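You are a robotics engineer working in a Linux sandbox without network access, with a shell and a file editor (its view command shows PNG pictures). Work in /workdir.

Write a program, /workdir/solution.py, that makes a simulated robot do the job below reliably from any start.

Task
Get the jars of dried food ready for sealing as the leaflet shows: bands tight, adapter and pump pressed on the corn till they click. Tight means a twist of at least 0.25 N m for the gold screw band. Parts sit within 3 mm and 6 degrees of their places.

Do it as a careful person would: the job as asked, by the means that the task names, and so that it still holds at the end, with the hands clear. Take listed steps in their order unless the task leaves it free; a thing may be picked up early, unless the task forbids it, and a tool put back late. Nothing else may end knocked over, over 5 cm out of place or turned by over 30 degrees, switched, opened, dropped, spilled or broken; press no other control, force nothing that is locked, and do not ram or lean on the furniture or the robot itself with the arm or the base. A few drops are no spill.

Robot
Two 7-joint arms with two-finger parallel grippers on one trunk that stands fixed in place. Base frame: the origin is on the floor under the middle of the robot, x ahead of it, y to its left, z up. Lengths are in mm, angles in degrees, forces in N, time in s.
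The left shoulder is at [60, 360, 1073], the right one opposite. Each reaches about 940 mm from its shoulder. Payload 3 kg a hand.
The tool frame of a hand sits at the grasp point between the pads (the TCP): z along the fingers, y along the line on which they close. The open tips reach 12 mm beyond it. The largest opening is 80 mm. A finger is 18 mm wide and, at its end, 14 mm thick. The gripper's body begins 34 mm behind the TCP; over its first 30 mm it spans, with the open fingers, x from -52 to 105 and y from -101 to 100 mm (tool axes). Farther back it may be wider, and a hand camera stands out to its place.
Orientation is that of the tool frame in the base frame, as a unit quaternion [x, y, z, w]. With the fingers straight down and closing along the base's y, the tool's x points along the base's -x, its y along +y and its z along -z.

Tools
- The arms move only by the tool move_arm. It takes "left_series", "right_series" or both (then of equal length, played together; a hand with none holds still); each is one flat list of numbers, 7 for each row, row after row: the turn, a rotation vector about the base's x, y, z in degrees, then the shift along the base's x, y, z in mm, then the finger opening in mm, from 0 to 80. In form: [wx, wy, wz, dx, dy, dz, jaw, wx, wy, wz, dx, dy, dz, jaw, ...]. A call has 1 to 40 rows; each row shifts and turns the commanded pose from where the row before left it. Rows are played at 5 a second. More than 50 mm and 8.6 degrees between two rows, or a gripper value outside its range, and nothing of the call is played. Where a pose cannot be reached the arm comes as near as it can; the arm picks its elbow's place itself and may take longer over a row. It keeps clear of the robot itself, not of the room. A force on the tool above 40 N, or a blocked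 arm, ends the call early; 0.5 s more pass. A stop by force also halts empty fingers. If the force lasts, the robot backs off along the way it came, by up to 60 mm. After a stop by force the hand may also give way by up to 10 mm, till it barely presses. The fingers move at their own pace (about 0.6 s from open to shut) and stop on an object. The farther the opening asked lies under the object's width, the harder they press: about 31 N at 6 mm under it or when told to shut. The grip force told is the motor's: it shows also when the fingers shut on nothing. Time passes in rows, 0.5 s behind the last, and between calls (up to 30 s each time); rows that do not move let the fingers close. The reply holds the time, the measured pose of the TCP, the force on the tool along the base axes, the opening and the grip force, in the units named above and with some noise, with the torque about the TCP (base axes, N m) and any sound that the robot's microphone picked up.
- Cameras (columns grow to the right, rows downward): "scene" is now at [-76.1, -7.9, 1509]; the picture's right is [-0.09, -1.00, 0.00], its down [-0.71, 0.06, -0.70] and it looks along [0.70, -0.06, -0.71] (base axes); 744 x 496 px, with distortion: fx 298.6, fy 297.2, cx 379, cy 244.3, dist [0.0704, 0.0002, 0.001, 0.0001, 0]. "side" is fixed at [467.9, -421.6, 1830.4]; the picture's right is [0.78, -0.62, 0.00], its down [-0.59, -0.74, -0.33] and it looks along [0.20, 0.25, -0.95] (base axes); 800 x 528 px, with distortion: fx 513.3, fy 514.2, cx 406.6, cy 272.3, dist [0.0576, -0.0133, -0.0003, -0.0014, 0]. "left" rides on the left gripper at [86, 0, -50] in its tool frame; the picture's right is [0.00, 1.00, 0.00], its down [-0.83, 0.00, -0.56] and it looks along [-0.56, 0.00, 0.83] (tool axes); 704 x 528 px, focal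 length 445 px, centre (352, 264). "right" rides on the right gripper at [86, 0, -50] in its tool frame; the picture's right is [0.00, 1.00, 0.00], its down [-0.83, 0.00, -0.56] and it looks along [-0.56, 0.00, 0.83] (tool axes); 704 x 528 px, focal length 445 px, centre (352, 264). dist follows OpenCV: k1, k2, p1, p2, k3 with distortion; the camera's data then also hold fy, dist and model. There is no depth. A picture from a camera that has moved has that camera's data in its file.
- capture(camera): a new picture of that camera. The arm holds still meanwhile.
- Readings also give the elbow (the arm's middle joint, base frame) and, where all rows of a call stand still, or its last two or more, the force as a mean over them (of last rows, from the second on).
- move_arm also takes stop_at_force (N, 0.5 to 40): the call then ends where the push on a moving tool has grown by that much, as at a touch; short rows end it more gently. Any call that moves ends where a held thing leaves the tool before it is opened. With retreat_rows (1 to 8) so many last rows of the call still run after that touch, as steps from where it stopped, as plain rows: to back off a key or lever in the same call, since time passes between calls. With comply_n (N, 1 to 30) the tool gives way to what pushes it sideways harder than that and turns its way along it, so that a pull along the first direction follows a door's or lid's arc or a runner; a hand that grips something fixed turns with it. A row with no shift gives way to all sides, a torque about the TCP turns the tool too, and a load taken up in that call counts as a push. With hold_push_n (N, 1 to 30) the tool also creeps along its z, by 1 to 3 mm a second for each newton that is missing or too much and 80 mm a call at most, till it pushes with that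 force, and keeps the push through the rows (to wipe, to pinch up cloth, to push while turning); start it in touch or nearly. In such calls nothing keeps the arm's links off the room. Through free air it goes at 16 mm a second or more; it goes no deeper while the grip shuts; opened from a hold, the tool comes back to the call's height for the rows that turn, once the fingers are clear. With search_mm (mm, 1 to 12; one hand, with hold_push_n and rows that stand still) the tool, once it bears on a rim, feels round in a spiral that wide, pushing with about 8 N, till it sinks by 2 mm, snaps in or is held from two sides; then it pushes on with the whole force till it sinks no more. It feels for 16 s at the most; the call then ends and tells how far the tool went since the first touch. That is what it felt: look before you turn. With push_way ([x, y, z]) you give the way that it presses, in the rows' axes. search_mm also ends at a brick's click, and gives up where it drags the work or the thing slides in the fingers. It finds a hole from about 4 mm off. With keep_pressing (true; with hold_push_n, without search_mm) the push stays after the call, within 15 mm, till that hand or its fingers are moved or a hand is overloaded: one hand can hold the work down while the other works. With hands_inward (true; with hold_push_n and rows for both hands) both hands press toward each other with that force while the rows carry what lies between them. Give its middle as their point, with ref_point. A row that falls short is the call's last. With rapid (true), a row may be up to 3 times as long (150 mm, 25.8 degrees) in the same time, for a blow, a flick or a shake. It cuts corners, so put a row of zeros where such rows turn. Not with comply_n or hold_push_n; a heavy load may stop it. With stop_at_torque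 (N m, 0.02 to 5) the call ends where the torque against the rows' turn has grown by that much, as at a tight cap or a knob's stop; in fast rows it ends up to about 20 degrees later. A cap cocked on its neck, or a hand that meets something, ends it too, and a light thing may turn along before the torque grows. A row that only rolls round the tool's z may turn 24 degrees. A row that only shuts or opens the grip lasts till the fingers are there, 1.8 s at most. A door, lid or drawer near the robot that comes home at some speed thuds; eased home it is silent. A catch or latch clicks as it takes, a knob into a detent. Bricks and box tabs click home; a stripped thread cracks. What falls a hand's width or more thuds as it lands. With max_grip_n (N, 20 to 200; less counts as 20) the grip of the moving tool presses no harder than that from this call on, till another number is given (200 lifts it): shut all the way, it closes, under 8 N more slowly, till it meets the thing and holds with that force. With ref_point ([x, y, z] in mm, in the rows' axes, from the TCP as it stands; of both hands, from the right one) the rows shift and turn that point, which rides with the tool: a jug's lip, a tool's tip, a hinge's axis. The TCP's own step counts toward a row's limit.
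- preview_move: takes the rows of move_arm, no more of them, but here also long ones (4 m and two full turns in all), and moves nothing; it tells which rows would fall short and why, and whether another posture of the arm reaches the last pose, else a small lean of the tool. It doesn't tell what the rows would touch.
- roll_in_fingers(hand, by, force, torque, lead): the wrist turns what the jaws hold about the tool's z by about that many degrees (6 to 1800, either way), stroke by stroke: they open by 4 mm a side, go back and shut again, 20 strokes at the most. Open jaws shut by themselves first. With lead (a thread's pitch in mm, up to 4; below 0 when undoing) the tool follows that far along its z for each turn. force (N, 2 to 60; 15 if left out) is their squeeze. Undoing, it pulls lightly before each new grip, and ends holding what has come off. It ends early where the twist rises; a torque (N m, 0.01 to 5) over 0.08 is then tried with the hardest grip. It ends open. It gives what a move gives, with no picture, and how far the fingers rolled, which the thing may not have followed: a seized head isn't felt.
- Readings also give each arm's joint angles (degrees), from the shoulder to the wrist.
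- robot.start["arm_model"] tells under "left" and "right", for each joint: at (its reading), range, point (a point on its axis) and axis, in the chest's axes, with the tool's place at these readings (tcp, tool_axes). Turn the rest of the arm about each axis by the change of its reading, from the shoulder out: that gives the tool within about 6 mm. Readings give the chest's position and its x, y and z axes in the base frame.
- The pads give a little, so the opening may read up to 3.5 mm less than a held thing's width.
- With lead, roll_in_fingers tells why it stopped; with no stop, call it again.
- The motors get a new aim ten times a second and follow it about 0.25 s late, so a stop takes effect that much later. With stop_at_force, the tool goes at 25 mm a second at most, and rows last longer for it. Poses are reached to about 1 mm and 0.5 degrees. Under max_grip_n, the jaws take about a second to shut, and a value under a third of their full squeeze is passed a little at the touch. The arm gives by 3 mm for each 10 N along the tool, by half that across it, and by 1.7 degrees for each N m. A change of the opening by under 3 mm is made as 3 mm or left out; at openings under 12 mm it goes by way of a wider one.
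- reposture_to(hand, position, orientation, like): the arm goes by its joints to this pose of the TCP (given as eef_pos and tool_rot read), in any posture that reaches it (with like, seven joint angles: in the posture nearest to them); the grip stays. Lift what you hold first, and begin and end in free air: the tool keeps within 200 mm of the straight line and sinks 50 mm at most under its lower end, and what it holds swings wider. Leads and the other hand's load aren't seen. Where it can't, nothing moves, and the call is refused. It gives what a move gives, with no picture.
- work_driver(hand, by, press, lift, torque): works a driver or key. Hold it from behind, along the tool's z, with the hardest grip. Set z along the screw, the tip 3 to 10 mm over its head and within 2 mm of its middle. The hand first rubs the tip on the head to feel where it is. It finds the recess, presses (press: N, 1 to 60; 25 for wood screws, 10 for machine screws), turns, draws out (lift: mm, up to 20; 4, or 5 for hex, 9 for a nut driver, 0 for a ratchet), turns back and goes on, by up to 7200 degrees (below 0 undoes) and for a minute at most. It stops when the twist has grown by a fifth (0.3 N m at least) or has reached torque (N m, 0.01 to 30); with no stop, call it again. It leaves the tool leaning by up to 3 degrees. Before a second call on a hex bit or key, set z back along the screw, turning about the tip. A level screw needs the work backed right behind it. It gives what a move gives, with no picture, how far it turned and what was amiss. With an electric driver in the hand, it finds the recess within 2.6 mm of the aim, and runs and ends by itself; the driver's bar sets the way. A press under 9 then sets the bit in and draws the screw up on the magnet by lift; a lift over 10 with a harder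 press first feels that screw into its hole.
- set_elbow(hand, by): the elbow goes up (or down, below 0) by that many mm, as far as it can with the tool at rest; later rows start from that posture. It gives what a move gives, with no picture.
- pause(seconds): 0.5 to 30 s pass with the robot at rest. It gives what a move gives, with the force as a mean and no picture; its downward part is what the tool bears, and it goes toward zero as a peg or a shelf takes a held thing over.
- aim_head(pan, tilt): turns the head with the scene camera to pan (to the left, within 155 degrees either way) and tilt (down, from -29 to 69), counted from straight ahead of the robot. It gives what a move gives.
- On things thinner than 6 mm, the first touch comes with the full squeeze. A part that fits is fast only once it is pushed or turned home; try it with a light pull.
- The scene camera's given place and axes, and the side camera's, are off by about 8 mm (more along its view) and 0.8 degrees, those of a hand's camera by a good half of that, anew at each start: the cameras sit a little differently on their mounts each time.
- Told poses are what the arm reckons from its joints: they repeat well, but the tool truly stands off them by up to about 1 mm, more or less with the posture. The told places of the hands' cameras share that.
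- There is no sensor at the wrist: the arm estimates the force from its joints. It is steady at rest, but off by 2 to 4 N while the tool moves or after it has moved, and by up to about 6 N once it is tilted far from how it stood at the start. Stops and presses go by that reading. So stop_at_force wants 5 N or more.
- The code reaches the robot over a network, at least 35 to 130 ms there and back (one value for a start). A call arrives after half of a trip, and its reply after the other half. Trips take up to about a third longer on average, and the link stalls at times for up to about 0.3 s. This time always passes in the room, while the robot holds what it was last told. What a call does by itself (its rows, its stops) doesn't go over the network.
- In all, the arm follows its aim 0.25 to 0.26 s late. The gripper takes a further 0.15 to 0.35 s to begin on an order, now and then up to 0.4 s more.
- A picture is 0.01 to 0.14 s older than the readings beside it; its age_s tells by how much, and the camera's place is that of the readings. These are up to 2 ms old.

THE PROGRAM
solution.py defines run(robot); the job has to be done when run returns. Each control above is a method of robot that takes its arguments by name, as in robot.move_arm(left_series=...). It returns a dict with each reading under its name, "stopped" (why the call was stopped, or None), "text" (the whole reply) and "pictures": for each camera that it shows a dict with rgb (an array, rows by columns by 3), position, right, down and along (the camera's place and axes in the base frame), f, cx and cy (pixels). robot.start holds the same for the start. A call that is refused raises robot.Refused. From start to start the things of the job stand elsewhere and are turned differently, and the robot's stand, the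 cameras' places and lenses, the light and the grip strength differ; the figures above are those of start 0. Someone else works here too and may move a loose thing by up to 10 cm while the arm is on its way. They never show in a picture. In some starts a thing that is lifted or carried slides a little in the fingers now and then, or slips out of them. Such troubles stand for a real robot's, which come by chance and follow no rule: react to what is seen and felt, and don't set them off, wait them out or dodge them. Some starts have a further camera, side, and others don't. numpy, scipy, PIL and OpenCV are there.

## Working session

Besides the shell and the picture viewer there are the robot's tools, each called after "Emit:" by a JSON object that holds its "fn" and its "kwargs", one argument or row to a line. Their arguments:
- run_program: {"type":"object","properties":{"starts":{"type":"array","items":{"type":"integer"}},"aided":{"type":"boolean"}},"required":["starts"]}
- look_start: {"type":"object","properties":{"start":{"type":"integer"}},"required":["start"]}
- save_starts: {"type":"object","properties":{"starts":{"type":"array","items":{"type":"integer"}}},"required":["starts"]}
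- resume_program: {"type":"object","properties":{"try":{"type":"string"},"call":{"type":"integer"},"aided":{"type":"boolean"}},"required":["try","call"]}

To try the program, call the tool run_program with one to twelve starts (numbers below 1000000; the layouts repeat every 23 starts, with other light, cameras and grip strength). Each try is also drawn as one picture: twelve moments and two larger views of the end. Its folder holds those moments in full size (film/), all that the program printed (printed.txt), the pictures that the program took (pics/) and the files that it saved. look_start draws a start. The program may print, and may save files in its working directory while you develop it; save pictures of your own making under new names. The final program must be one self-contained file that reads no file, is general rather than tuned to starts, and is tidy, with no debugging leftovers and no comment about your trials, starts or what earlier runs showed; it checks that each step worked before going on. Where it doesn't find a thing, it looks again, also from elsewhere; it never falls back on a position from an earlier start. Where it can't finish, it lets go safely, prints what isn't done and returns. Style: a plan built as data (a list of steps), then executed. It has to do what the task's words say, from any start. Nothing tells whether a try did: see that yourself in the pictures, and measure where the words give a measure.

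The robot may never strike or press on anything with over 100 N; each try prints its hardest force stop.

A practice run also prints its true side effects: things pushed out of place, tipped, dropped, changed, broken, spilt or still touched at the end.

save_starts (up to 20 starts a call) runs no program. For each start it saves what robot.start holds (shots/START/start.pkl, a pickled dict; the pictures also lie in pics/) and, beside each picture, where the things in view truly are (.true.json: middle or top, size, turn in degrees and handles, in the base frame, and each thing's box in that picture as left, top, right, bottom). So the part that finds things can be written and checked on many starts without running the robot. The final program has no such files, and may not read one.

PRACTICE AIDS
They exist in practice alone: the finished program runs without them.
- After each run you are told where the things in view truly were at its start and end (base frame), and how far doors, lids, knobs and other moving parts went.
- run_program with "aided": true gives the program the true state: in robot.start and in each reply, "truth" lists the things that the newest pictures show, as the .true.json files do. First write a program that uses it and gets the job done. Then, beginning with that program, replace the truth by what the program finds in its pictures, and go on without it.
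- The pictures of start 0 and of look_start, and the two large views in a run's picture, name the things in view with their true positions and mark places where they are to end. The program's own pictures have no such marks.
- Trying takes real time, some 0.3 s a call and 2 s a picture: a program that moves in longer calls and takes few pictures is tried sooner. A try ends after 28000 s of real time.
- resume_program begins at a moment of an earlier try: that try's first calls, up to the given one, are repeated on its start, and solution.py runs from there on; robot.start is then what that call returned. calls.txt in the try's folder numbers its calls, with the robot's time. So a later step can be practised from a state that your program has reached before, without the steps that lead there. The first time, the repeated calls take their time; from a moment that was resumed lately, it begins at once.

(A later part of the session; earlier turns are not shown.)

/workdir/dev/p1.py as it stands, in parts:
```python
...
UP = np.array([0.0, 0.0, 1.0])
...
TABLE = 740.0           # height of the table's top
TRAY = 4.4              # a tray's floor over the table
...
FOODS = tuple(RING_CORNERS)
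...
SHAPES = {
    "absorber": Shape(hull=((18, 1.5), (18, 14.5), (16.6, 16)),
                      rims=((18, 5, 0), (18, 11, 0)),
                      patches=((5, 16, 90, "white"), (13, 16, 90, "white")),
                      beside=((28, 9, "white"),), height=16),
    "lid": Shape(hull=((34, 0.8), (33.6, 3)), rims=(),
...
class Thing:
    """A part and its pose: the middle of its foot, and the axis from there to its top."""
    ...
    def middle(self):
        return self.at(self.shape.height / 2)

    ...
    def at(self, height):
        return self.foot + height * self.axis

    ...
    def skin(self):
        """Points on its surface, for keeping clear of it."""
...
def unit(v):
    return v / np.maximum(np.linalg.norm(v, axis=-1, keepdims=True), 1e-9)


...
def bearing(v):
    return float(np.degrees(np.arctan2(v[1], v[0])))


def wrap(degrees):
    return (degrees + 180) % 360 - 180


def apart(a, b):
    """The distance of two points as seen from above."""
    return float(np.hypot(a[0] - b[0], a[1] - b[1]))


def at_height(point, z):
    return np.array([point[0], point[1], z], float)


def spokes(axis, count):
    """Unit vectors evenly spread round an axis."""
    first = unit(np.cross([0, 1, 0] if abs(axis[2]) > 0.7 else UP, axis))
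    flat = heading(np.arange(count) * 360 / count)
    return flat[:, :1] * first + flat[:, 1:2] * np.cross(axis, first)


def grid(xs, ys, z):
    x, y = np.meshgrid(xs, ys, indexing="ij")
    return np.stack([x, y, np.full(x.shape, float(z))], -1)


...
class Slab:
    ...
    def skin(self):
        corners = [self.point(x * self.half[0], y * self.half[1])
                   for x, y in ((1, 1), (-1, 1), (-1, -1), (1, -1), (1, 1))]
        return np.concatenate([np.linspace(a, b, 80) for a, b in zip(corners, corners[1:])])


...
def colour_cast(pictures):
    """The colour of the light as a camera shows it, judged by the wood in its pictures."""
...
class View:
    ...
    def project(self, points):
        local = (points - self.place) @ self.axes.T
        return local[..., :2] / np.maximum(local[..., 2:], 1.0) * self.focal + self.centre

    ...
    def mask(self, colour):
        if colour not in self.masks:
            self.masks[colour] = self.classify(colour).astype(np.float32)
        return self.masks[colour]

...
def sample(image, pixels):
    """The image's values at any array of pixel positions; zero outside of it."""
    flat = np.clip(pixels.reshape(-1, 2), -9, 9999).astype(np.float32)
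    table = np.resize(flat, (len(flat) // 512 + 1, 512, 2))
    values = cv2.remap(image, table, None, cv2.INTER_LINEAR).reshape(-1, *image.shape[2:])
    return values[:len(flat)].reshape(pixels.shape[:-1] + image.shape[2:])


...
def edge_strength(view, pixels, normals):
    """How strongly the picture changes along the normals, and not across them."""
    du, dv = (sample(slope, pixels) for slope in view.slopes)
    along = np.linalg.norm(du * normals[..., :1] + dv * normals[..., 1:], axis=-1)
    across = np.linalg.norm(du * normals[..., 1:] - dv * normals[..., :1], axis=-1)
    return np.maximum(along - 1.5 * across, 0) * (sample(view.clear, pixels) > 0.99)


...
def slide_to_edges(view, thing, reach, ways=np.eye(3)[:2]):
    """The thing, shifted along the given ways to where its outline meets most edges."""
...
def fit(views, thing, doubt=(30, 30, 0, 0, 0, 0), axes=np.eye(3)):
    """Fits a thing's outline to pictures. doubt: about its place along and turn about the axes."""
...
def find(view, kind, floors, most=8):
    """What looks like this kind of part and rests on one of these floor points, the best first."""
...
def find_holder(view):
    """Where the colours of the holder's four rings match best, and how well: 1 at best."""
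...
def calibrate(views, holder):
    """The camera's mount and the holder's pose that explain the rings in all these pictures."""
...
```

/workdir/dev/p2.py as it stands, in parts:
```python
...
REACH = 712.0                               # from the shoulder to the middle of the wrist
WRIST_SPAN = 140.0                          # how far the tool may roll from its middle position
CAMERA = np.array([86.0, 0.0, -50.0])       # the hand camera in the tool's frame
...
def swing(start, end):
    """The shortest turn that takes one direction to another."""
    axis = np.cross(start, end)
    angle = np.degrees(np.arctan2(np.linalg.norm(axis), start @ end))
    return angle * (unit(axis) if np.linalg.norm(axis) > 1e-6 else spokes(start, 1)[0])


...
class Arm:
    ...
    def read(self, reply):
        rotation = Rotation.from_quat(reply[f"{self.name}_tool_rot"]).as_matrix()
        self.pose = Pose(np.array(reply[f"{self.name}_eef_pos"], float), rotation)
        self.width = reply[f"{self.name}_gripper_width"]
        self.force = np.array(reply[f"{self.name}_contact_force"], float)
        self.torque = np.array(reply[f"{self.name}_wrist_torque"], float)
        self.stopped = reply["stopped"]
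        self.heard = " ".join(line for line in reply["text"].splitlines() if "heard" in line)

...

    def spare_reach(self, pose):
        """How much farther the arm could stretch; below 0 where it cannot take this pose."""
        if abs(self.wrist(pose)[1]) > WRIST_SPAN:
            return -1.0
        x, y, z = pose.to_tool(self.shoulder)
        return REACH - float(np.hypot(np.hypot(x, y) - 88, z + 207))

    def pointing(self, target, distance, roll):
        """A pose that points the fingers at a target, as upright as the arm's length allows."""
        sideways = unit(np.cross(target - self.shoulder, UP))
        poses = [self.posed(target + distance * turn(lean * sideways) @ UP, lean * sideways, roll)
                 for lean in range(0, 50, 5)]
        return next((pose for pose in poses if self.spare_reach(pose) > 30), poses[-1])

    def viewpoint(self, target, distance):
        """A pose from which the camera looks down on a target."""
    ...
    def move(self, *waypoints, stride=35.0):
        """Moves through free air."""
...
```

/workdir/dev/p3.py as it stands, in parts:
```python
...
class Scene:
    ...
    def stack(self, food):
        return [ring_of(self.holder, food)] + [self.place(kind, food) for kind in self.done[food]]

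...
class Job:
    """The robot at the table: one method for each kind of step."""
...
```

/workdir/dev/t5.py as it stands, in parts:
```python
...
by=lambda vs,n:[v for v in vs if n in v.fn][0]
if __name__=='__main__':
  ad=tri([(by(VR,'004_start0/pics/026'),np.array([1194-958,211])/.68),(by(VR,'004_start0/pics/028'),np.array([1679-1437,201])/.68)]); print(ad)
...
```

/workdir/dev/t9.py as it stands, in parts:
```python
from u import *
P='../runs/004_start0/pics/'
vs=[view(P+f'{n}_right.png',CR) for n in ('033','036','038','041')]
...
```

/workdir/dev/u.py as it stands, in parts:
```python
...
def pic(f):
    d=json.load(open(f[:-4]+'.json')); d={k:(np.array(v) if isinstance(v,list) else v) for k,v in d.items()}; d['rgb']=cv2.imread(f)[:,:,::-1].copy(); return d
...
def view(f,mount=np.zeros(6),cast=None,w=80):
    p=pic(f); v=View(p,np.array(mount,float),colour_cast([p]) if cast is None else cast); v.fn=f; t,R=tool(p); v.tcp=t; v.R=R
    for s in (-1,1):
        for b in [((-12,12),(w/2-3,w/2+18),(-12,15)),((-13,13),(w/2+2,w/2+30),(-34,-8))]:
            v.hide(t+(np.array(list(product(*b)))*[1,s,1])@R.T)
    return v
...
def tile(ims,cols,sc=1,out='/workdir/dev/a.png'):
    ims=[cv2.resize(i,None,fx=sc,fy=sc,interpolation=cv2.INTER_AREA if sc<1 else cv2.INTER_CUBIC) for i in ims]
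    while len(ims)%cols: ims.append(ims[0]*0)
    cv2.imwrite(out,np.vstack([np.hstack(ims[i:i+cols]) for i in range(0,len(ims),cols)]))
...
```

```bash
cd /workdir/dev && python3 - <<'E'
s=open('p2.py').read()
a=s.index('    def spare_reach'); b=s.index('    def pointing')
s=s[:a]+'''    def slack(self, pose):
        """How far this pose is from the arm's limits, with the elbow up; below 0 beyond them."""
        fingers = pose.rotation[:, 2]
        forearm = last_joint = pose.position - 207 * fingers - self.shoulder
        for _ in range(3):
            offset = unit(forearm - (forearm @ fingers) * fingers)
            wrist = last_joint - 88 * offset
            length, ahead = np.linalg.norm(wrist), unit(at_height(wrist, 0))
            cosine = (length ** 2 + FOREARM ** 2 - UPPER_ARM ** 2) / (2 * length * FOREARM)
            dip = 0.21 + np.arccos(min(cosine, 1)) - np.arcsin(wrist[2] / length)
            forearm = np.cos(dip) * ahead - np.sin(dip) * UP
        bend = np.degrees(-fingers @ (np.sin(dip) * ahead + np.cos(dip) * UP))
        roll = wrap(bearing(-offset @ pose.rotation) + 45 * self.side)
        return min(REACH - length, 3 * (bend - 8), 2 * (WRIST_SPAN - abs(roll)),
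                   2 * (170 - abs(self.wrist(pose)[1])))

    def swivel(self):
        """How far the elbow has swung away from straight up."""
        line = self.pose.position - 207 * self.pose.rotation[:, 2] - self.shoulder
        return np.linalg.norm(swing(np.cross(line, UP), np.cross(line, self.elbow - self.shoulder)))

'''+s[b:]
s=s.replace('spare_reach','slack').replace('''WRIST_SPAN = 140.0 ''','''UPPER_ARM, FOREARM = 326.6, 392.8
WRIST_SPAN = 148.0 ''')
s=s.replace('''        self.width = reply''','''        self.elbow = np.array(reply[f"{self.name}_elbow"], float)
        self.width = reply''')
open('p2.py','w').write(s)
s=open('p3.py').read().replace('spare_reach','slack'); open('p3.py','w').write(s)
E
cat > tail.py <<'E'


class Spy:
    def __init__(s,r): s.r=r; s.start=r.start; s.last=r.start
    def __getattr__(s,n):
        def f(**k):
            o=getattr(s.r,n)(**k)
            if 'left_elbow' in o: s.last=o
            return o
        return f
def run(robot):
    robot=Spy(robot); job=Job(robot); L=job.left; log=open('log.txt','w')
    def say(tag):
        l,r=L.wrist(L.pose); print(tag,L.pose.position.astype(int),l[:2].astype(int),round(r),'E',L.elbow.astype(int),np.array(robot.last['left_joint angles']).astype(int),'sw',round(L.swivel()),'sl',round(L.slack(L.pose)),robot.last['clock'],file=log,flush=True)
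    job.right.move(job.right.home)
    ring=np.array([723,-115,777.]); mid=np.array([778,-177,777.])
    for fix in (0,1):
        for p in [L.pointing(ring,110,r) for r in (-120,0,120)]+[L.pointing(mid,200,r) for r in (120,0,-120)]+[L.viewpoint(np.array([x,y-177,740.]),380) for x, y in ((600, 220), (820, 220), (820, 430), (600, 430))]:
            try: L.move(p); say('')
            except Trouble as t: say(str(t)[-50:])
            if fix and L.swivel()>12:
                r=robot.set_elbow(hand='left',by=200); L.read(r); say('  elbow')
        r=robot.set_elbow(hand='left',by=200); L.read(r); say('elbow'); print(r['text'][:150].split('clock')[0],file=log)
E
cat p1.py p2.py p3.py tail.py > ../solution.py
```

```text
(no output)
```

Emit:
{"fn": "run_program", "kwargs": {
  "starts": [9],
  "aided": true
}}

```text
start 9: the program ran to its end; ended at 77 s after 28 calls; force stops 0; side effects: none; picture: runs/013_start9/film.png
truly, at the start (base frame, mm): jar holder middle [729.0, 35.0, 758.0], turned -100.0 degrees; jar of dried corn middle [604.0, 238.0, 793.0], turned -88.0 degrees; oxygen absorber middle [596.0, 462.0, 752.0], turned 77.0 degrees; gold jar lid middle [574.0, -177.0, 758.0], turned -88.0 degrees; jar of dried peas middle [614.0, 339.0, 793.0], turned -98.0 degrees; oxygen absorber middle [665.0, 429.0, 752.0], turned 136.0 degrees; gold jar lid middle [578.0, -277.0, 758.0], turned -88.0 degrees; jar of dried carrots middle [708.0, 241.0, 793.0], turned -88.0 degrees; oxygen absorber middle [737.0, 475.0, 752.0], turned 97.0 degrees; gold jar lid middle [678.0, -173.0, 758.0], turned -88.0 degrees; jar of dried beets middle [705.0, 341.0, 793.0], turned -88.0 degrees; oxygen absorber middle [829.0, 431.0, 752.0], turned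 154.0 degrees; gold jar lid middle [682.0, -273.0, 758.0], turned -88.0 degrees; gold screw band middle [581.0, -377.0, 753.0], turned -88.0 degrees; gold screw band middle [685.0, -373.0, 753.0], turned -88.0 degrees; gold screw band middle [783.0, -309.0, 753.0], turned -46.0 degrees
truly, at the end (base frame, mm): jar holder middle [729.0, 35.0, 758.0], turned -100.0 degrees; jar of dried corn middle [604.0, 238.0, 793.0], turned -88.0 degrees; oxygen absorber middle [596.0, 462.0, 752.0], turned 77.0 degrees; gold jar lid middle [574.0, -177.0, 758.0], turned -88.0 degrees; jar of dried peas middle [614.0, 339.0, 793.0], turned -98.0 degrees; oxygen absorber middle [665.0, 429.0, 752.0], turned 136.0 degrees; gold jar lid middle [578.0, -277.0, 758.0], turned -88.0 degrees; jar of dried carrots middle [708.0, 241.0, 793.0], turned -88.0 degrees; oxygen absorber middle [737.0, 475.0, 752.0], turned 97.0 degrees; gold jar lid middle [678.0, -173.0, 758.0], turned -88.0 degrees; jar of dried beets middle [705.0, 341.0, 793.0], turned -88.0 degrees; oxygen absorber middle [829.0, 431.0, 752.0], turned 154.0 degrees; gold jar lid middle [682.0, -273.0, 758.0], turned -88.0 degrees; gold screw band middle [581.0, -377.0, 753.0], turned -88.0 degrees; gold screw band middle [685.0, -373.0, 753.0], turned -88.0 degrees; gold screw band middle [783.0, -309.0, 753.0], turned -46.0 degrees
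```

```bash
cd /workdir && cat runs/013_start9/log.txt | tr -s ' '
```

```text
 [ 707 -105 884] [-5 -8] -120 E [ 333 223 1186] [ 19 56 24 66 -25 52 -153] sw 25 sl 37 8.3
 [ 707 -104 885] [-5 -8] 0 E [ 311 193 1198] [ 31 53 5 67 -6 49 -42] sw 6 sl 38 12.2
 [ 707 -104 884] [-5 -8] 120 E [ 286 159 1194] [ 45 54 -15 67 15 50 68] sw 15 sl 38 16.0
 [ 723 -136 965] [-11 -16] 120 E [ 277 162 1215] [ 46 50 -15 65 15 45 68] sw 15 sl 34 17.2
 [ 723 -135 964] [-12 -16] 0 E [ 298 192 1219] [ 33 48 4 66 -4 44 -43] sw 4 sl 36 20.8
 [ 723 -136 964] [-11 -15] -120 E [ 322 222 1208] [ 20 52 25 65 -25 47 -153] sw 25 sl 34 24.6
 [ 604 51 1033] [ 20 -12] -46 E [ 205 269 1351] [ 28 17 8 102 -29 66 -70] sw 4 sl 116 28.2
 [ 828 40 1033] [ -6 -22] -128 E [ 331 279 1236] [ 10 46 19 64 -22 48 -162] sw 18 sl 33 31.6
 [ 824 260 1033] [ 21 -11] -67 E [ 320 301 1261] [ 13 40 -1 68 -24 66 -98] sw 1 sl 39 35.0
 [ 602 261 1034] [23 -6] -50 E [ 156 330 1382] [ 17 3 -1 121 -28 59 -72] sw 1 sl 106 37.0
elbow [ 602 261 1033] [23 -6] -50 E [ 158 329 1382] [ 17 3 -1 120 -28 59 -72] sw 1 sl 106 37.9

 [ 709 -103 886] [-5 -7] -120 E [ 328 216 1190] [ 22 55 19 66 -20 51 -156] sw 20 sl 36 41.9
 elbow [ 708 -103 886] [-5 -7] -120 E [ 310 191 1198] [ 32 53 4 67 -4 49 -163] sw 4 sl 37 43.1
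 [ 706 -103 884] [-5 -8] 0 E [ 284 154 1192] [ 47 54 -17 67 17 51 -52] sw 17 sl 38 46.9
 elbow [ 706 -103 884] [-5 -7] 0 E [ 284 154 1192] [ 47 54 -17 67 17 51 -52] sw 17 sl 38 47.8
 [ 706 -103 884] [-6 -8] 120 E [ 265 128 1181] [ 57 58 -34 66 35 54 59] sw 34 sl 39 51.6
 elbow [ 706 -103 884] [-5 -8] 120 E [ 284 156 1194] [ 46 54 -17 67 17 50 66] sw 17 sl 39 52.8
 [ 722 -135 964] [-11 -16] 120 E [ 273 159 1214] [ 48 50 -17 66 17 45 67] sw 17 sl 35 54.0
 elbow [ 722 -135 964] [-11 -16] 120 E [ 273 159 1214] [ 48 50 -17 66 17 45 67] sw 17 sl 36 54.9
 [ 722 -135 964] [-12 -16] 0 E [ 298 192 1220] [ 33 48 4 67 -4 44 -43] sw 4 sl 36 58.7
 [ 722 -135 964] [-12 -16] -120 E [ 321 224 1211] [ 20 51 25 66 -25 46 -153] sw 25 sl 37 62.3
 elbow [ 722 -136 964] [-12 -16] -120 E [ 310 207 1217] [ 27 49 14 66 -14 44 -158] sw 14 sl 36 63.4
 [ 603 51 1033] [ 21 -11] -45 E [ 194 255 1351] [ 40 16 -5 102 -25 65 -72] sw 1 sl 116 67.0
 [ 828 40 1033] [ -6 -23] -127 E [ 323 264 1241] [ 17 44 9 65 -13 46 -165] sw 9 sl 34 70.5
 [ 823 259 1032] [ 20 -12] -68 E [ 313 280 1263] [ 22 40 -14 70 -15 63 -102] sw 8 sl 42 73.9
 [ 602 261 1033] [23 -6] -50 E [ 156 326 1383] [ 32 3 -15 121 -27 59 -73] sw 0 sl 107 75.9
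elbow [ 602 262 1034] [23 -5] -50 E [ 157 324 1383] [ 32 3 -15 120 -26 59 -74] sw 0 sl 107 76.8
```

```bash
cd /workdir/dev
cat > ds.py <<'E'
from u import *
RUNS={0:'010_start0',**{s:f'011_start{s}' for s in (1,5,7,9,10,13,16,19,20,22)}}
KIND={'gold jar lid':'lid','gold screw band':'band','oxygen absorber':'absorber','teal jar adapter':'adapter',**{'jar of dried '+f:f for f in FOODS}}
def truth(s):
    T={}
    for f in glob.glob(f'/workdir/shots/{s%23}/pics/*.true.json'):
        for t in json.load(open(f))['things']:
            if t['name'] in KIND: T[tuple(t['centre'])]=(KIND[t['name']],np.array(t['centre']),t['yaw'])
    return list(T.values())
def load(s):
    d='/workdir/runs/'+RUNS[s]; fs=sorted(glob.glob(d+'/pics/*.png')); fs=[f for f in fs if '/000_' not in f]
    if s: cal=pickle.load(open(d+'/cal.pkl','rb'))
    else: cal={n:(m,colour_cast([pic(f) for f in fs[1:13] if n in f])) for n,m in (('right',np.array([-2.95,.21,-5.32,-.065,.2,.08])),('left',np.array([-2.35,-.08,-8.49,-.29,.31,-.05])))}
    V=lambda f: view(f,*cal['left' if 'left' in f else 'right'])
    return [V(f) for f in fs[13:]],cal,fs
if __name__=='__main__':
    ims=[]
    for s in RUNS:
        vs,cal,fs=load(s); print(s,cal['left'][0],cal['right'][0],cal['left'][1],cal['right'][1])
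        ims.append(vs[2].rgb[...,::-1].copy()); cv2.putText(ims[-1],str(s),(10,40),0,1.3,(0,255,255),3)
    tile(ims,4,.55)
E
python3 ds.py
```

```text
0 [-2.35 -0.08 -8.49 -0.29  0.31 -0.05] [-2.95  0.21 -5.32 -0.07  0.2   0.08] [ 0.07 -0.08] [ 0.07 -0.13]
1 [ 0.27  1.12 -6.94 -0.31  0.33  0.17] [-1.03 -0.08 10.61  0.18  0.25 -0.42] [ 0.05 -0.03] [ 0.13 -0.1 ]
5 [ 3.36  0.38  0.03  0.02 -0.27 -0.03] [ 0.29  0.85 -0.22  0.12 -0.29 -0.24] [ 0.02 -0.12] [ 0.06 -0.13]
7 [-1.19  1.59 -0.99 -0.26  0.1   0.07] [ 0.77  1.31 -2.62 -0.21 -0.39  0.42] [ 0.07 -0.08] [ 0.06 -0.1 ]
9 [ 4.93  1.93 -2.01 -0.24 -0.21 -0.09] [ 1.79 -0.3  -4.21 -0.02 -0.16  0.01] [ 0.09 -0.09] [ 0.08 -0.12]
10 [ 5.3   1.49 -0.89 -0.23  0.73 -0.01] [ 1.66  2.74  5.15 -0.09 -0.58 -0.27] [ 0.03 -0.08] [ 0.04 -0.07]
13 [ 0.52  9.19  3.29 -0.82  0.68 -0.09] [-0.33  3.82  4.36  0.4  -0.1  -0.52] [ 0.1  -0.04] [ 0.07 -0.04]
16 [ 2.09  4.02 -1.77  0.05 -0.28  0.3 ] [ 2.68 -3.18 -1.37 -0.32 -0.23 -0.05] [ 0.07 -0.08] [ 0.1 -0.1]
19 [ 1.12  0.32  0.59 -0.12 -0.39  0.04] [ -1.01  -2.99 -10.53  -0.67  -0.29   0.38] [ 0.15 -0.1 ] [ 0.14 -0.11]
20 [-0.09 -0.57 -8.96  0.41 -0.1   0.22] [-2.68 -3.37  3.32 -0.02  0.41 -0.22] [ 0.05 -0.08] [ 0.09 -0.12]
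22 [-0.71  1.83  5.85 -0.26  0.17 -0.41] [-0.46 -3.29 11.57 -0.65 -0.28 -0.04] [ 0.11 -0.09] [ 0.16 -0.16]
```

View /workdir/dev/a.png

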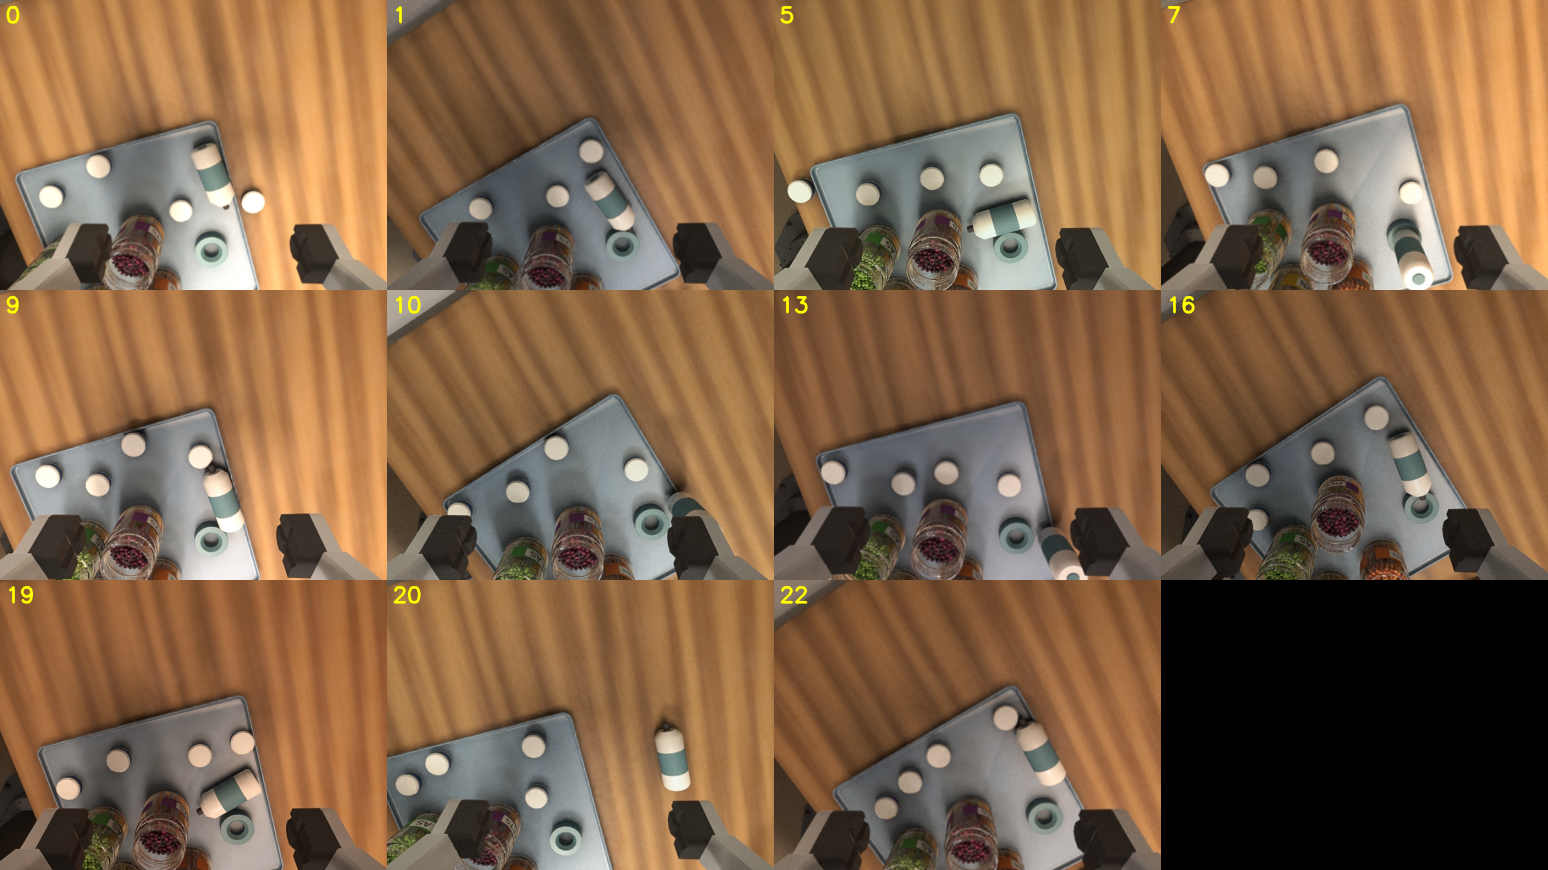

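```bash
cd /workdir/dev && cat > t11.py <<'E'
from ds import *
# scores at the true places, per view
import collections
S=collections.defaultdict(list); ims=[]
for s in RUNS:
    vs,cal,fs=load(s)
    for k,c,_ in truth(s):
        t=Thing(k,c-UP*SHAPES[k].height/2+[0,0,.3 if k in FOODS or k=='absorber' else -.2]); r=[]
        for v in vs:
            if sample(v.clear,v.project(t.skin())).mean()>.9:
                f=fit([v],slide_to_edges(v,t,2)); r.append((f.edges,f.colour,apart(f.middle,c)))
        if len(r)>=2:
            r=np.array(sorted(r,key=lambda x:-x[0]-x[1])); S[k].append((s,*r[0],*r[1]))
    if s in (7,10,13): ims.append(vs[1].rgb[60:400,150:600,::-1].copy())
    if s in (0,19,9): ims.append(vs[4].rgb[60:400,150:600,::-1].copy())
for k,a in S.items():
    a=np.array(a); print(k,len(a),'min',a[:,1:].min(0),'med',np.median(a[:,1:],0),'maxerr',a[:,3].max().round(1),'worst',a[np.argsort(a[:,2])[:3],:3].ravel())
tile(ims,3,1.1)
E
python3 t11.py
```

```text
absorber 42 min [0.6  0.46 0.01 0.67 0.   0.26] med [0.87 1.   1.2  0.81 0.94 1.15] maxerr 2.7 worst [19.    0.9   0.46 19.    0.91  0.57 16.    0.62  0.69]
peas 11 min [0.67 0.9  0.34 0.64 0.6  0.09] med [0.75 1.   1.39 0.71 0.64 0.87] maxerr 1.9 worst [20.    0.7   0.9   1.    0.74  1.   19.    0.81  1.  ]
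lid 27 min [0.99 0.69 0.06 0.91 0.35 0.45] med [1.   0.94 0.63 1.   0.72 0.83] maxerr 2.2 worst [5.   0.99 0.69 9.   1.   0.71 7.   1.   0.78]
carrots 11 min [0.62 0.65 0.14 0.62 0.53 0.27] med [0.68 0.77 0.97 0.66 0.68 0.81] maxerr 2.2 worst [ 9.    0.76  0.65 22.    0.64  0.72  1.    0.68  0.73]
band 20 min [0.71 0.62 0.09 0.67 0.16 0.14] med [0.92 0.85 0.95 0.91 0.62 0.84] maxerr 2.4 worst [19.    0.92  0.62  7.    0.99  0.69 19.    0.94  0.69]
beets 8 min [0.68 0.83 0.61 0.69 0.5  0.24] med [0.8  0.89 0.93 0.72 0.66 0.9 ] maxerr 2.6 worst [ 7.    0.79  0.83  5.    0.82  0.84 19.    0.76  0.88]
```

View /workdir/dev/a.png

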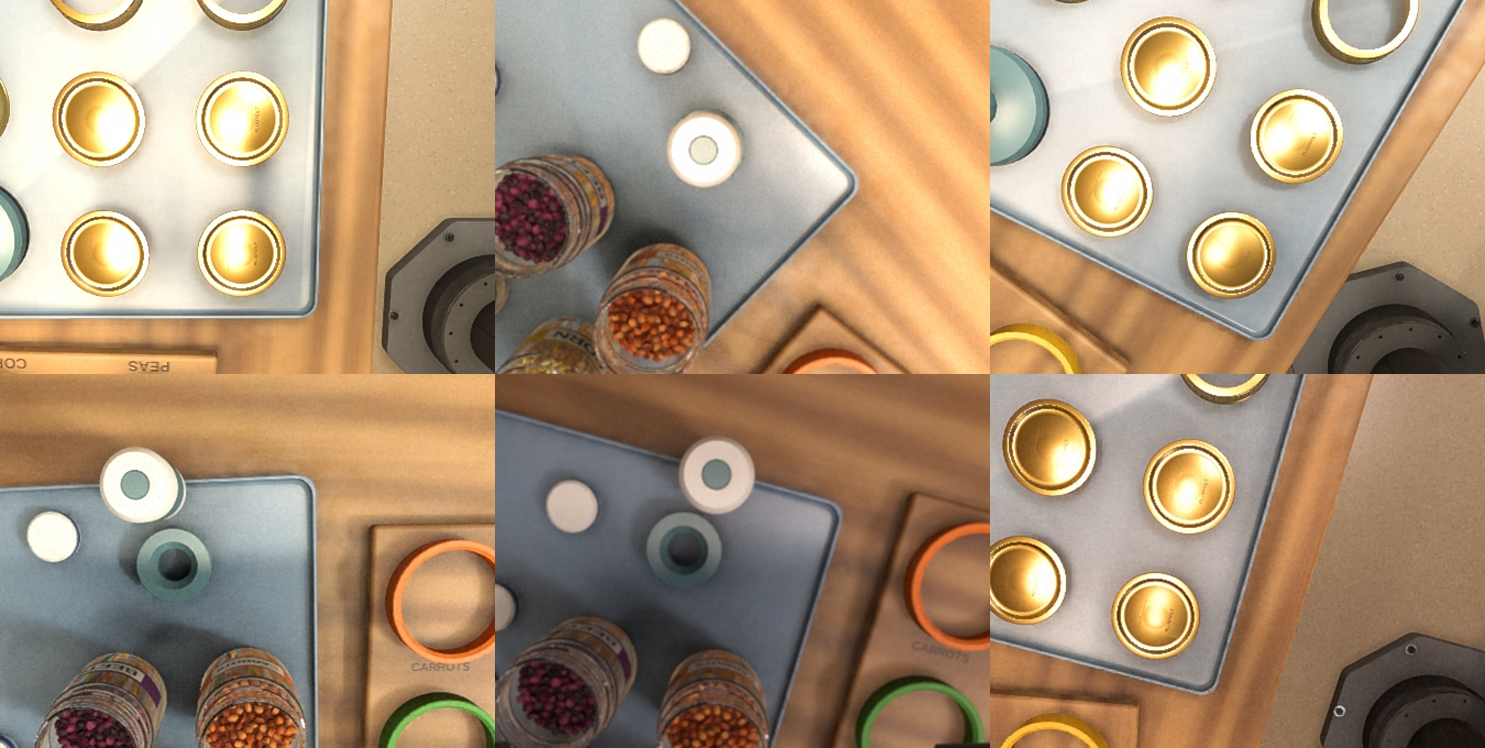

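```bash
cd /workdir/dev && cat > t12.py <<'E'
from ds import *
# rectify the plane tool z=11 around both finger tips, register to start 0
def patch(vs):
    X,Y=np.meshgrid(np.arange(14,-14,-.1),np.r_[np.arange(-56,-35,.1),np.arange(35,56,.1)],indexing='ij'); P=np.stack([X,Y,0*X+11],-1); o=[]
    for v in vs:
        px=v.project(v.tcp+P@v.R.T); g=np.hypot(*[np.linalg.norm(sample(s,px),axis=-1) for s in v.slopes]); o.append(g/(g+3))
    return np.mean(o,0).astype(np.float32)
ref=None; ims=[]
for side in ('right','left'):
  for s in RUNS:
    vs,cal,fs=load(s); vs=[view(f,*cal[side]) for f in fs[1:13] if side in f]; p=patch(vs)
    if ref is None: ref=p
    o=[]
    for a in (0,210):
        m=cv2.matchTemplate(p[:,a:a+210],ref[25:-25,a+25:a+185],cv2.TM_CCOEFF_NORMED); i,j=np.unravel_index(m.argmax(),m.shape); o+=[(25-i)/10,(j-25)/10]
    h=find_holder(view(fs[0]))[0]; m,h2,n,e=calibrate(vs,h)
    print(side,s,'dx %.1f dy %.1f spread %.1f skew %.1f'%((o[0]+o[2])/2,(o[1]+o[3])/2,o[3]-o[1],o[2]-o[0]),n,round(e,2),h2.middle[:2],round(h2.yaw,1))
E
python3 t12.py
```

```text
right 0 dx 0.0 dy 0.0 spread 0.0 skew 0.0 17 0.23 [ 724.29 -126.32] 88.7
right 1 dx 0.6 dy 0.2 spread -0.4 skew 0.1 20 0.23 [ 741.37 -176.52] 3.5
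right 5 dx -0.2 dy 0.0 spread 0.4 skew -0.1 21 0.25 [744.76  26.91] 352.9
right 7 dx 1.1 dy 0.0 spread -1.0 skew 0.3 21 0.32 [731.38 -13.12] 6.6
right 9 dx 0.1 dy 0.2 spread 0.1 skew 0.0 21 0.24 [731.88  33.73] 350.4
right 10 dx -0.2 dy 0.2 spread 0.3 skew -0.5 20 0.27 [ 767.26 -158.31] 0.7
right 13 dx 0.5 dy 0.1 spread -0.2 skew -0.2 20 0.26 [ 819.71 -123.36] 0.3
right 16 dx 0.8 dy 0.0 spread -0.8 skew -0.4 21 0.28 [ 777.4  -176.64] 355.4
right 19 dx -0.2 dy 0.2 spread 0.0 skew -0.1 22 0.23 [732.88 -69.55] 10.3
right 20 dx 1.2 dy 0.0 spread -1.3 skew 0.2 21 0.29 [ 712.66 -115.97] 82.9
right 22 dx 1.1 dy -0.1 spread -1.0 skew -0.3 20 0.18 [ 821.3  -163.93] 273.8
left 0 dx -2.5 dy 0.2 spread 2.1 skew -0.1 19 0.26 [ 723.91 -125.34] 88.7
left 1 dx -2.5 dy 0.4 spread 2.5 skew 0.0 23 0.27 [ 740.17 -175.7 ] 3.5
left 5 dx -2.1 dy 0.4 spread 2.5 skew -0.8 15 0.31 [745.57  27.93] 352.7
left 7 dx -2.2 dy 0.4 spread 2.5 skew -0.3 18 0.26 [732.23 -14.89] 6.3
left 9 dx -2.5 dy -0.2 spread 3.0 skew 0.0 17 0.29 [731.61  33.38] 350.5
left 10 dx -2.4 dy -0.0 spread 2.3 skew -0.2 22 0.25 [ 767.61 -157.91] 0.8
left 13 dx -2.5 dy 0.1 spread 2.8 skew 0.0 22 0.27 [ 818.4  -123.09] 0.2
left 16 dx -2.5 dy -0.1 spread 2.8 skew 0.0 22 0.22 [ 776.8  -175.54] 355.4
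left 19 dx -1.8 dy 0.2 spread 2.1 skew -0.4 22 0.24 [733.25 -69.96] 10.3
left 20 dx -1.7 dy 0.0 spread 1.8 skew -0.4 22 0.27 [ 712.18 -117.61] 82.7
left 22 dx -1.9 dy 0.4 spread 2.4 skew -0.4 22 0.24 [ 819.72 -163.54] 273.9
```

```bash
cd /workdir/dev && cat > t13.py <<'E'
from ds import *
from multiprocessing import Pool
def one(s):
    cv2.setNumThreads(1)
    vs,cal,fs=load(s); floors=grid(np.arange(400,1060,5),np.arange(-760,700,5),TABLE+TRAY).reshape(-1,3)
    return [(i,t) for i,v in enumerate(vs) for k in FOODS+('absorber','lid','band','adapter','stand','pump') for t in find(v,k,floors)]
if __name__=='__main__':
    R=dict(zip(RUNS,Pool(2).map(one,RUNS))); pickle.dump(R,open('det.pkl','wb'))
E
time OMP_NUM_THREADS=1 python3 t13.py; cat > t14.py <<'E'
from ds import *
import collections
R=pickle.load(open('det.pkl','rb')); T=collections.defaultdict(list); F=collections.defaultdict(list)
for s,ds in R.items():
    tr=[(k,c) for k,c,_ in truth(s)]
    for k in ('adapter','stand','pump'):
        c=[t for i,t in ds if t.kind==k]
        if c and not(k=='adapter' and s in(1,16,22)): tr.append((k,max(c,key=lambda t:2*t.edges+t.colour).middle))
    for k,c in tr:
        m=[t for i,t in ds if t.kind==k and np.linalg.norm(t.middle-c)<7]
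        if m: b=max(m,key=lambda t:2*t.edges+t.colour); T[k].append((s,b.edges,b.colour))
        elif not(s in(1,16,22) and k in('lid','band')): print('missing',s,k,c)
        if k=='pump': print(s,b.middle,b.axis,round(b.edges,2),round(b.colour,2))
    for i,t in ds:
        if not any(k==t.kind and np.linalg.norm(t.middle-c)<7 for k,c in tr) and t.colour>.4:
            k,c=min(tr,key=lambda x:apart(x[1],t.middle)); F[t.kind].append((round(t.edges,2),round(t.colour,2),s,i,k[:4],round(apart(c,t.middle))))
for k in T:
    a=np.array(T[k]); print(k,len(a),'min',a[:,1:].min(0),'med',np.median(a[:,1:],0)); print('    false',*[' '.join(map(str,x))+' |' for x in sorted(F[k],reverse=True)[:7]])
E
python3 t14.py
```

```text
0 [834.5  252.55 764.15] [-0.11  0.99  0.  ] 0.83 0.82
1 [816.46 154.13 764.14] [-0.09  1.    0.  ] 0.59 0.83
5 [842.69 335.41 764.2 ] [1.   0.04 0.  ] 0.86 0.83
7 [855.36 250.79 794.48] [ 0. -0.  1.] 0.64 0.87
9 [844.58 363.61 764.15] [ 0.09 -1.    0.  ] 0.86 0.84
10 [816.33 101.03 764.1 ] [ 1.    0.04 -0.  ] 0.33 0.45
13 [899.97 110.28 794.41] [ 0.  0. -1.] 0.52 0.81
16 [871.46 169.95 764.29] [0.14 0.99 0.  ] 0.76 0.94
missing 19 absorber [889. 319. 752.]
19 [844.24 245.43 764.15] [0.96 0.29 0.  ] 0.9 0.61
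20 [942.93 217.16 764.2 ] [0.01 1.   0.  ] 0.86 0.81
22 [889.13 171.98 764.18] [0.02 1.   0.  ] 0.82 0.77
corn 11 min [0.62 0.8 ] med [0.75 0.94]
    false 0.44 0.54 7 3 corn 16 | 0.44 0.5 16 3 corn 20 | 0.4 0.44 20 4 lid 16 | 0.38 0.56 20 4 lid 16 | 0.37 0.66 10 5 lid 22 | 0.37 0.56 13 3 corn 25 | 0.37 0.54 7 5 lid 40 |
absorber 43 min [0.54 0.32] med [0.86 1.  ]
    false 0.58 0.91 10 6 band 142 | 0.57 1.0 22 1 pump 18 | 0.57 0.91 5 6 band 144 | 0.57 0.7 10 3 pump 16 | 0.56 0.79 16 1 abso 8 | 0.56 0.76 1 2 pump 34 | 0.56 0.42 5 4 lid 15 |
lid 32 min [1.   0.55] med [1.   0.94]
    false 1.02 1.0 13 6 lid 9 | 1.02 0.9 19 7 lid 11 | 1.0 1.0 13 4 lid 3 | 1.0 0.96 10 7 lid 10 | 1.0 0.95 10 6 lid 10 | 1.0 0.94 13 7 lid 7 | 1.0 0.94 10 6 lid 7 |
peas 11 min [0.68 0.89] med [0.75 1.  ]
    false 0.41 0.44 10 2 peas 19 | 0.37 0.4 22 2 peas 15 | 0.35 0.43 13 1 peas 15 |
carrots 11 min [0.61 0.65] med [0.69 0.75]
    false 0.48 0.6 20 3 carr 18 | 0.46 0.6 16 2 carr 17 | 0.43 0.71 0 1 carr 9 | 0.28 0.42 10 2 carr 49 | 0.25 0.46 7 2 carr 45 | 0.19 0.45 10 6 band 197 | 0.13 0.47 16 0 carr 140 |
beets 11 min [0.65 0.58] med [0.8  0.88]
    false 0.52 0.46 1 3 beet 14 | 0.52 0.41 9 3 beet 11 | 0.48 0.69 13 1 beet 9 |
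band 24 min [0.91 0.6 ] med [0.97 0.96]
    false 0.78 0.43 19 1 peas 56 | 0.74 0.51 7 6 lid 1 | 0.73 0.58 19 6 lid 3 | 0.7 0.52 0 6 lid 4 | 0.7 0.41 20 7 lid 2 | 0.7 0.41 5 5 lid 3 | 0.69 0.55 5 3 peas 41 |
adapter 8 min [0.86 0.85] med [0.93 0.94]
    false 0.39 0.54 5 2 stan 23 | 0.39 0.47 10 3 pump 21 | 0.38 0.47 19 2 stan 22 | 0.38 0.41 16 3 stan 38 | 0.37 1.0 20 6 adap 16 | 0.35 0.92 0 6 adap 12 | 0.35 0.44 20 1 stan 12 |
stand 11 min [0.63 0.9 ] med [0.98 1.  ]
    false 0.53 0.71 20 2 stan 11 | 0.51 0.82 10 2 stan 10 | 0.49 0.88 0 4 adap 20 | 0.42 0.72 7 7 adap 19 | 0.4 0.83 5 4 adap 19 | 0.4 0.8 20 4 adap 21 | 0.4 0.78 5 6 adap 21 |
pump 11 min [0.33 0.45] med [0.82 0.82]
    false 0.81 0.87 20 2 pump 19 | 0.79 0.72 19 2 pump 17 | 0.73 0.79 5 0 pump 17 | 0.72 0.78 9 0 pump 17 | 0.68 0.94 9 2 pump 17 | 0.67 0.79 0 3 pump 17 | 0.66 0.44 16 3 pump 8 |
real	0m55.712s
user	1m34.376s
sys	0m2.229s
```

```bash
cd /workdir/dev && cat > t15.py <<'E'
from ds import *
prof=[]; profb=[]
for s in RUNS:
    vs,cal,fs=load(s); A=[]; W=[]
    for v in vs:
        m=(abs(v.hue+54)<12)&(v.saturation>.15)&(v.lab[...,0]>30); W.append(np.percentile(v.saturation[m],3))
        for k,c,_ in truth(s):
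            if k=='absorber':
                p=v.project(c+8*UP+8*spokes(UP,8))
                if sample(v.clear,p).min()>0 and sample(v.mask('grainy'),p).mean()<.5 and sample(v.saturation,p).std()<.02: A.append([np.median(sample(x,p)) for x in (v.hue,v.saturation,v.lab[...,0])])
            if k=='lid' and sample(v.clear,v.project(c+40*spokes(UP,8))).min()>0:
                t=fit([v],slide_to_edges(v,Thing(k,c-1.7*UP),2)); rs=np.arange(20,38,.5); o=spokes(UP,72)
                p=v.project(t.at(3)+rs[:,None,None]*o); n=unit(p[-1]-p[0]); e=edge_strength(v,p,n); prof.append((e/(e+4)).mean(1))
    A=np.array(A); i=A[:,1].argmax(); print(s,'sat',np.percentile(A[:,1],[10,50,90,100]),'hue@max',A[i,0].round(),'L',A[:,2].min().round(),'wood sat p3',np.min(W).round(2))
print(dict(zip(rs.tolist(),np.mean(prof,0).astype(float).round(2).tolist())))
P='../runs/'
ims=[]
for f,c in (('009_start0/pics/054_right.png',[668.4,-67.6,855.7]),('004_start0/pics/033_right.png',[591,-425,756.4]),('005_start0/pics/060_right.png',[591,-325,756.4])):
    v=view(P+f,CR); t=fit([v],slide_to_edges(v,Thing('lid',np.array(c)),2)); print(t)
    g=grid(t.foot[0]+np.arange(-40,40,.17),t.foot[1]+np.arange(-40,40,.17),t.foot[2]+3); im=sample(v.rgb,v.project(g))[...,::-1].copy()
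    for r in (20,25,30,35):
        for a in range(0,360,45): cv2.ellipse(im,(235,235),(int(r/.17),)*2,0,a,a+6,(255,0,255))
    ims.append(im)
tile(ims,3)
E
python3 t15.py
```

```text
0 sat [0.05 0.07 0.1  0.1 ] hue@max 132.0 L 91.0 wood sat p3 0.16
1 sat [0.06 0.07 0.09 0.1 ] hue@max -78.0 L 62.0 wood sat p3 0.16
5 sat [0.02 0.03 0.07 0.08] hue@max 145.0 L 73.0 wood sat p3 0.15
7 sat [0.04 0.06 0.1  0.11] hue@max 128.0 L 66.0 wood sat p3 0.16
9 sat [0.02 0.07 0.11 0.11] hue@max 146.0 L 79.0 wood sat p3 0.16
10 sat [0.02 0.02 0.04 0.04] hue@max 133.0 L 75.0 wood sat p3 0.15
13 sat [0.03 0.04 0.05 0.05] hue@max -82.0 L 63.0 wood sat p3 0.16
16 sat [0.03 0.04 0.05 0.05] hue@max -71.0 L 55.0 wood sat p3 0.16
19 sat [0.05 0.08 0.15 0.15] hue@max -163.0 L 61.0 wood sat p3 0.15
20 sat [0.02 0.04 0.07 0.08] hue@max 130.0 L 73.0 wood sat p3 0.16
22 sat [0.03 0.04 0.06 0.06] hue@max -71.0 L 60.0 wood sat p3 0.16
{20.0: 0.07, 20.5: 0.08, 21.0: 0.1, 21.5: 0.14, 22.0: 0.21, 22.5: 0.31, 23.0: 0.41, 23.5: 0.49, 24.0: 0.53, 24.5: 0.52, 25.0: 0.5, 25.5: 0.55, 26.0: 0.66, 26.5: 0.71, 27.0: 0.68, 27.5: 0.57, 28.0: 0.47, 28.5: 0.5, 29.0: 0.59, 29.5: 0.61, 30.0: 0.63, 30.5: 0.61, 31.0: 0.56, 31.5: 0.5, 32.0: 0.52, 32.5: 0.62, 33.0: 0.71, 33.5: 0.74, 34.0: 0.72, 34.5: 0.65, 35.0: 0.54, 35.5: 0.4, 36.0: 0.27, 36.5: 0.19, 37.0: 0.15, 37.5: 0.14}
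Thing(kind='lid', foot=array([668.93, -67.72, 855.7 ]), axis=array([0., 0., 1.]), edges=0.9666666666666667, colour=0.9730080366134644)
Thing(kind='lid', foot=array([ 592.1 , -425.75,  756.4 ]), axis=array([ 0., -0.,  1.]), edges=1.0, colour=0.74468994140625)
Thing(kind='lid', foot=array([ 591.96, -324.4 ,  756.4 ]), axis=array([0., 0., 1.]), edges=0.9555555555555556, colour=0.9993896484375)
```

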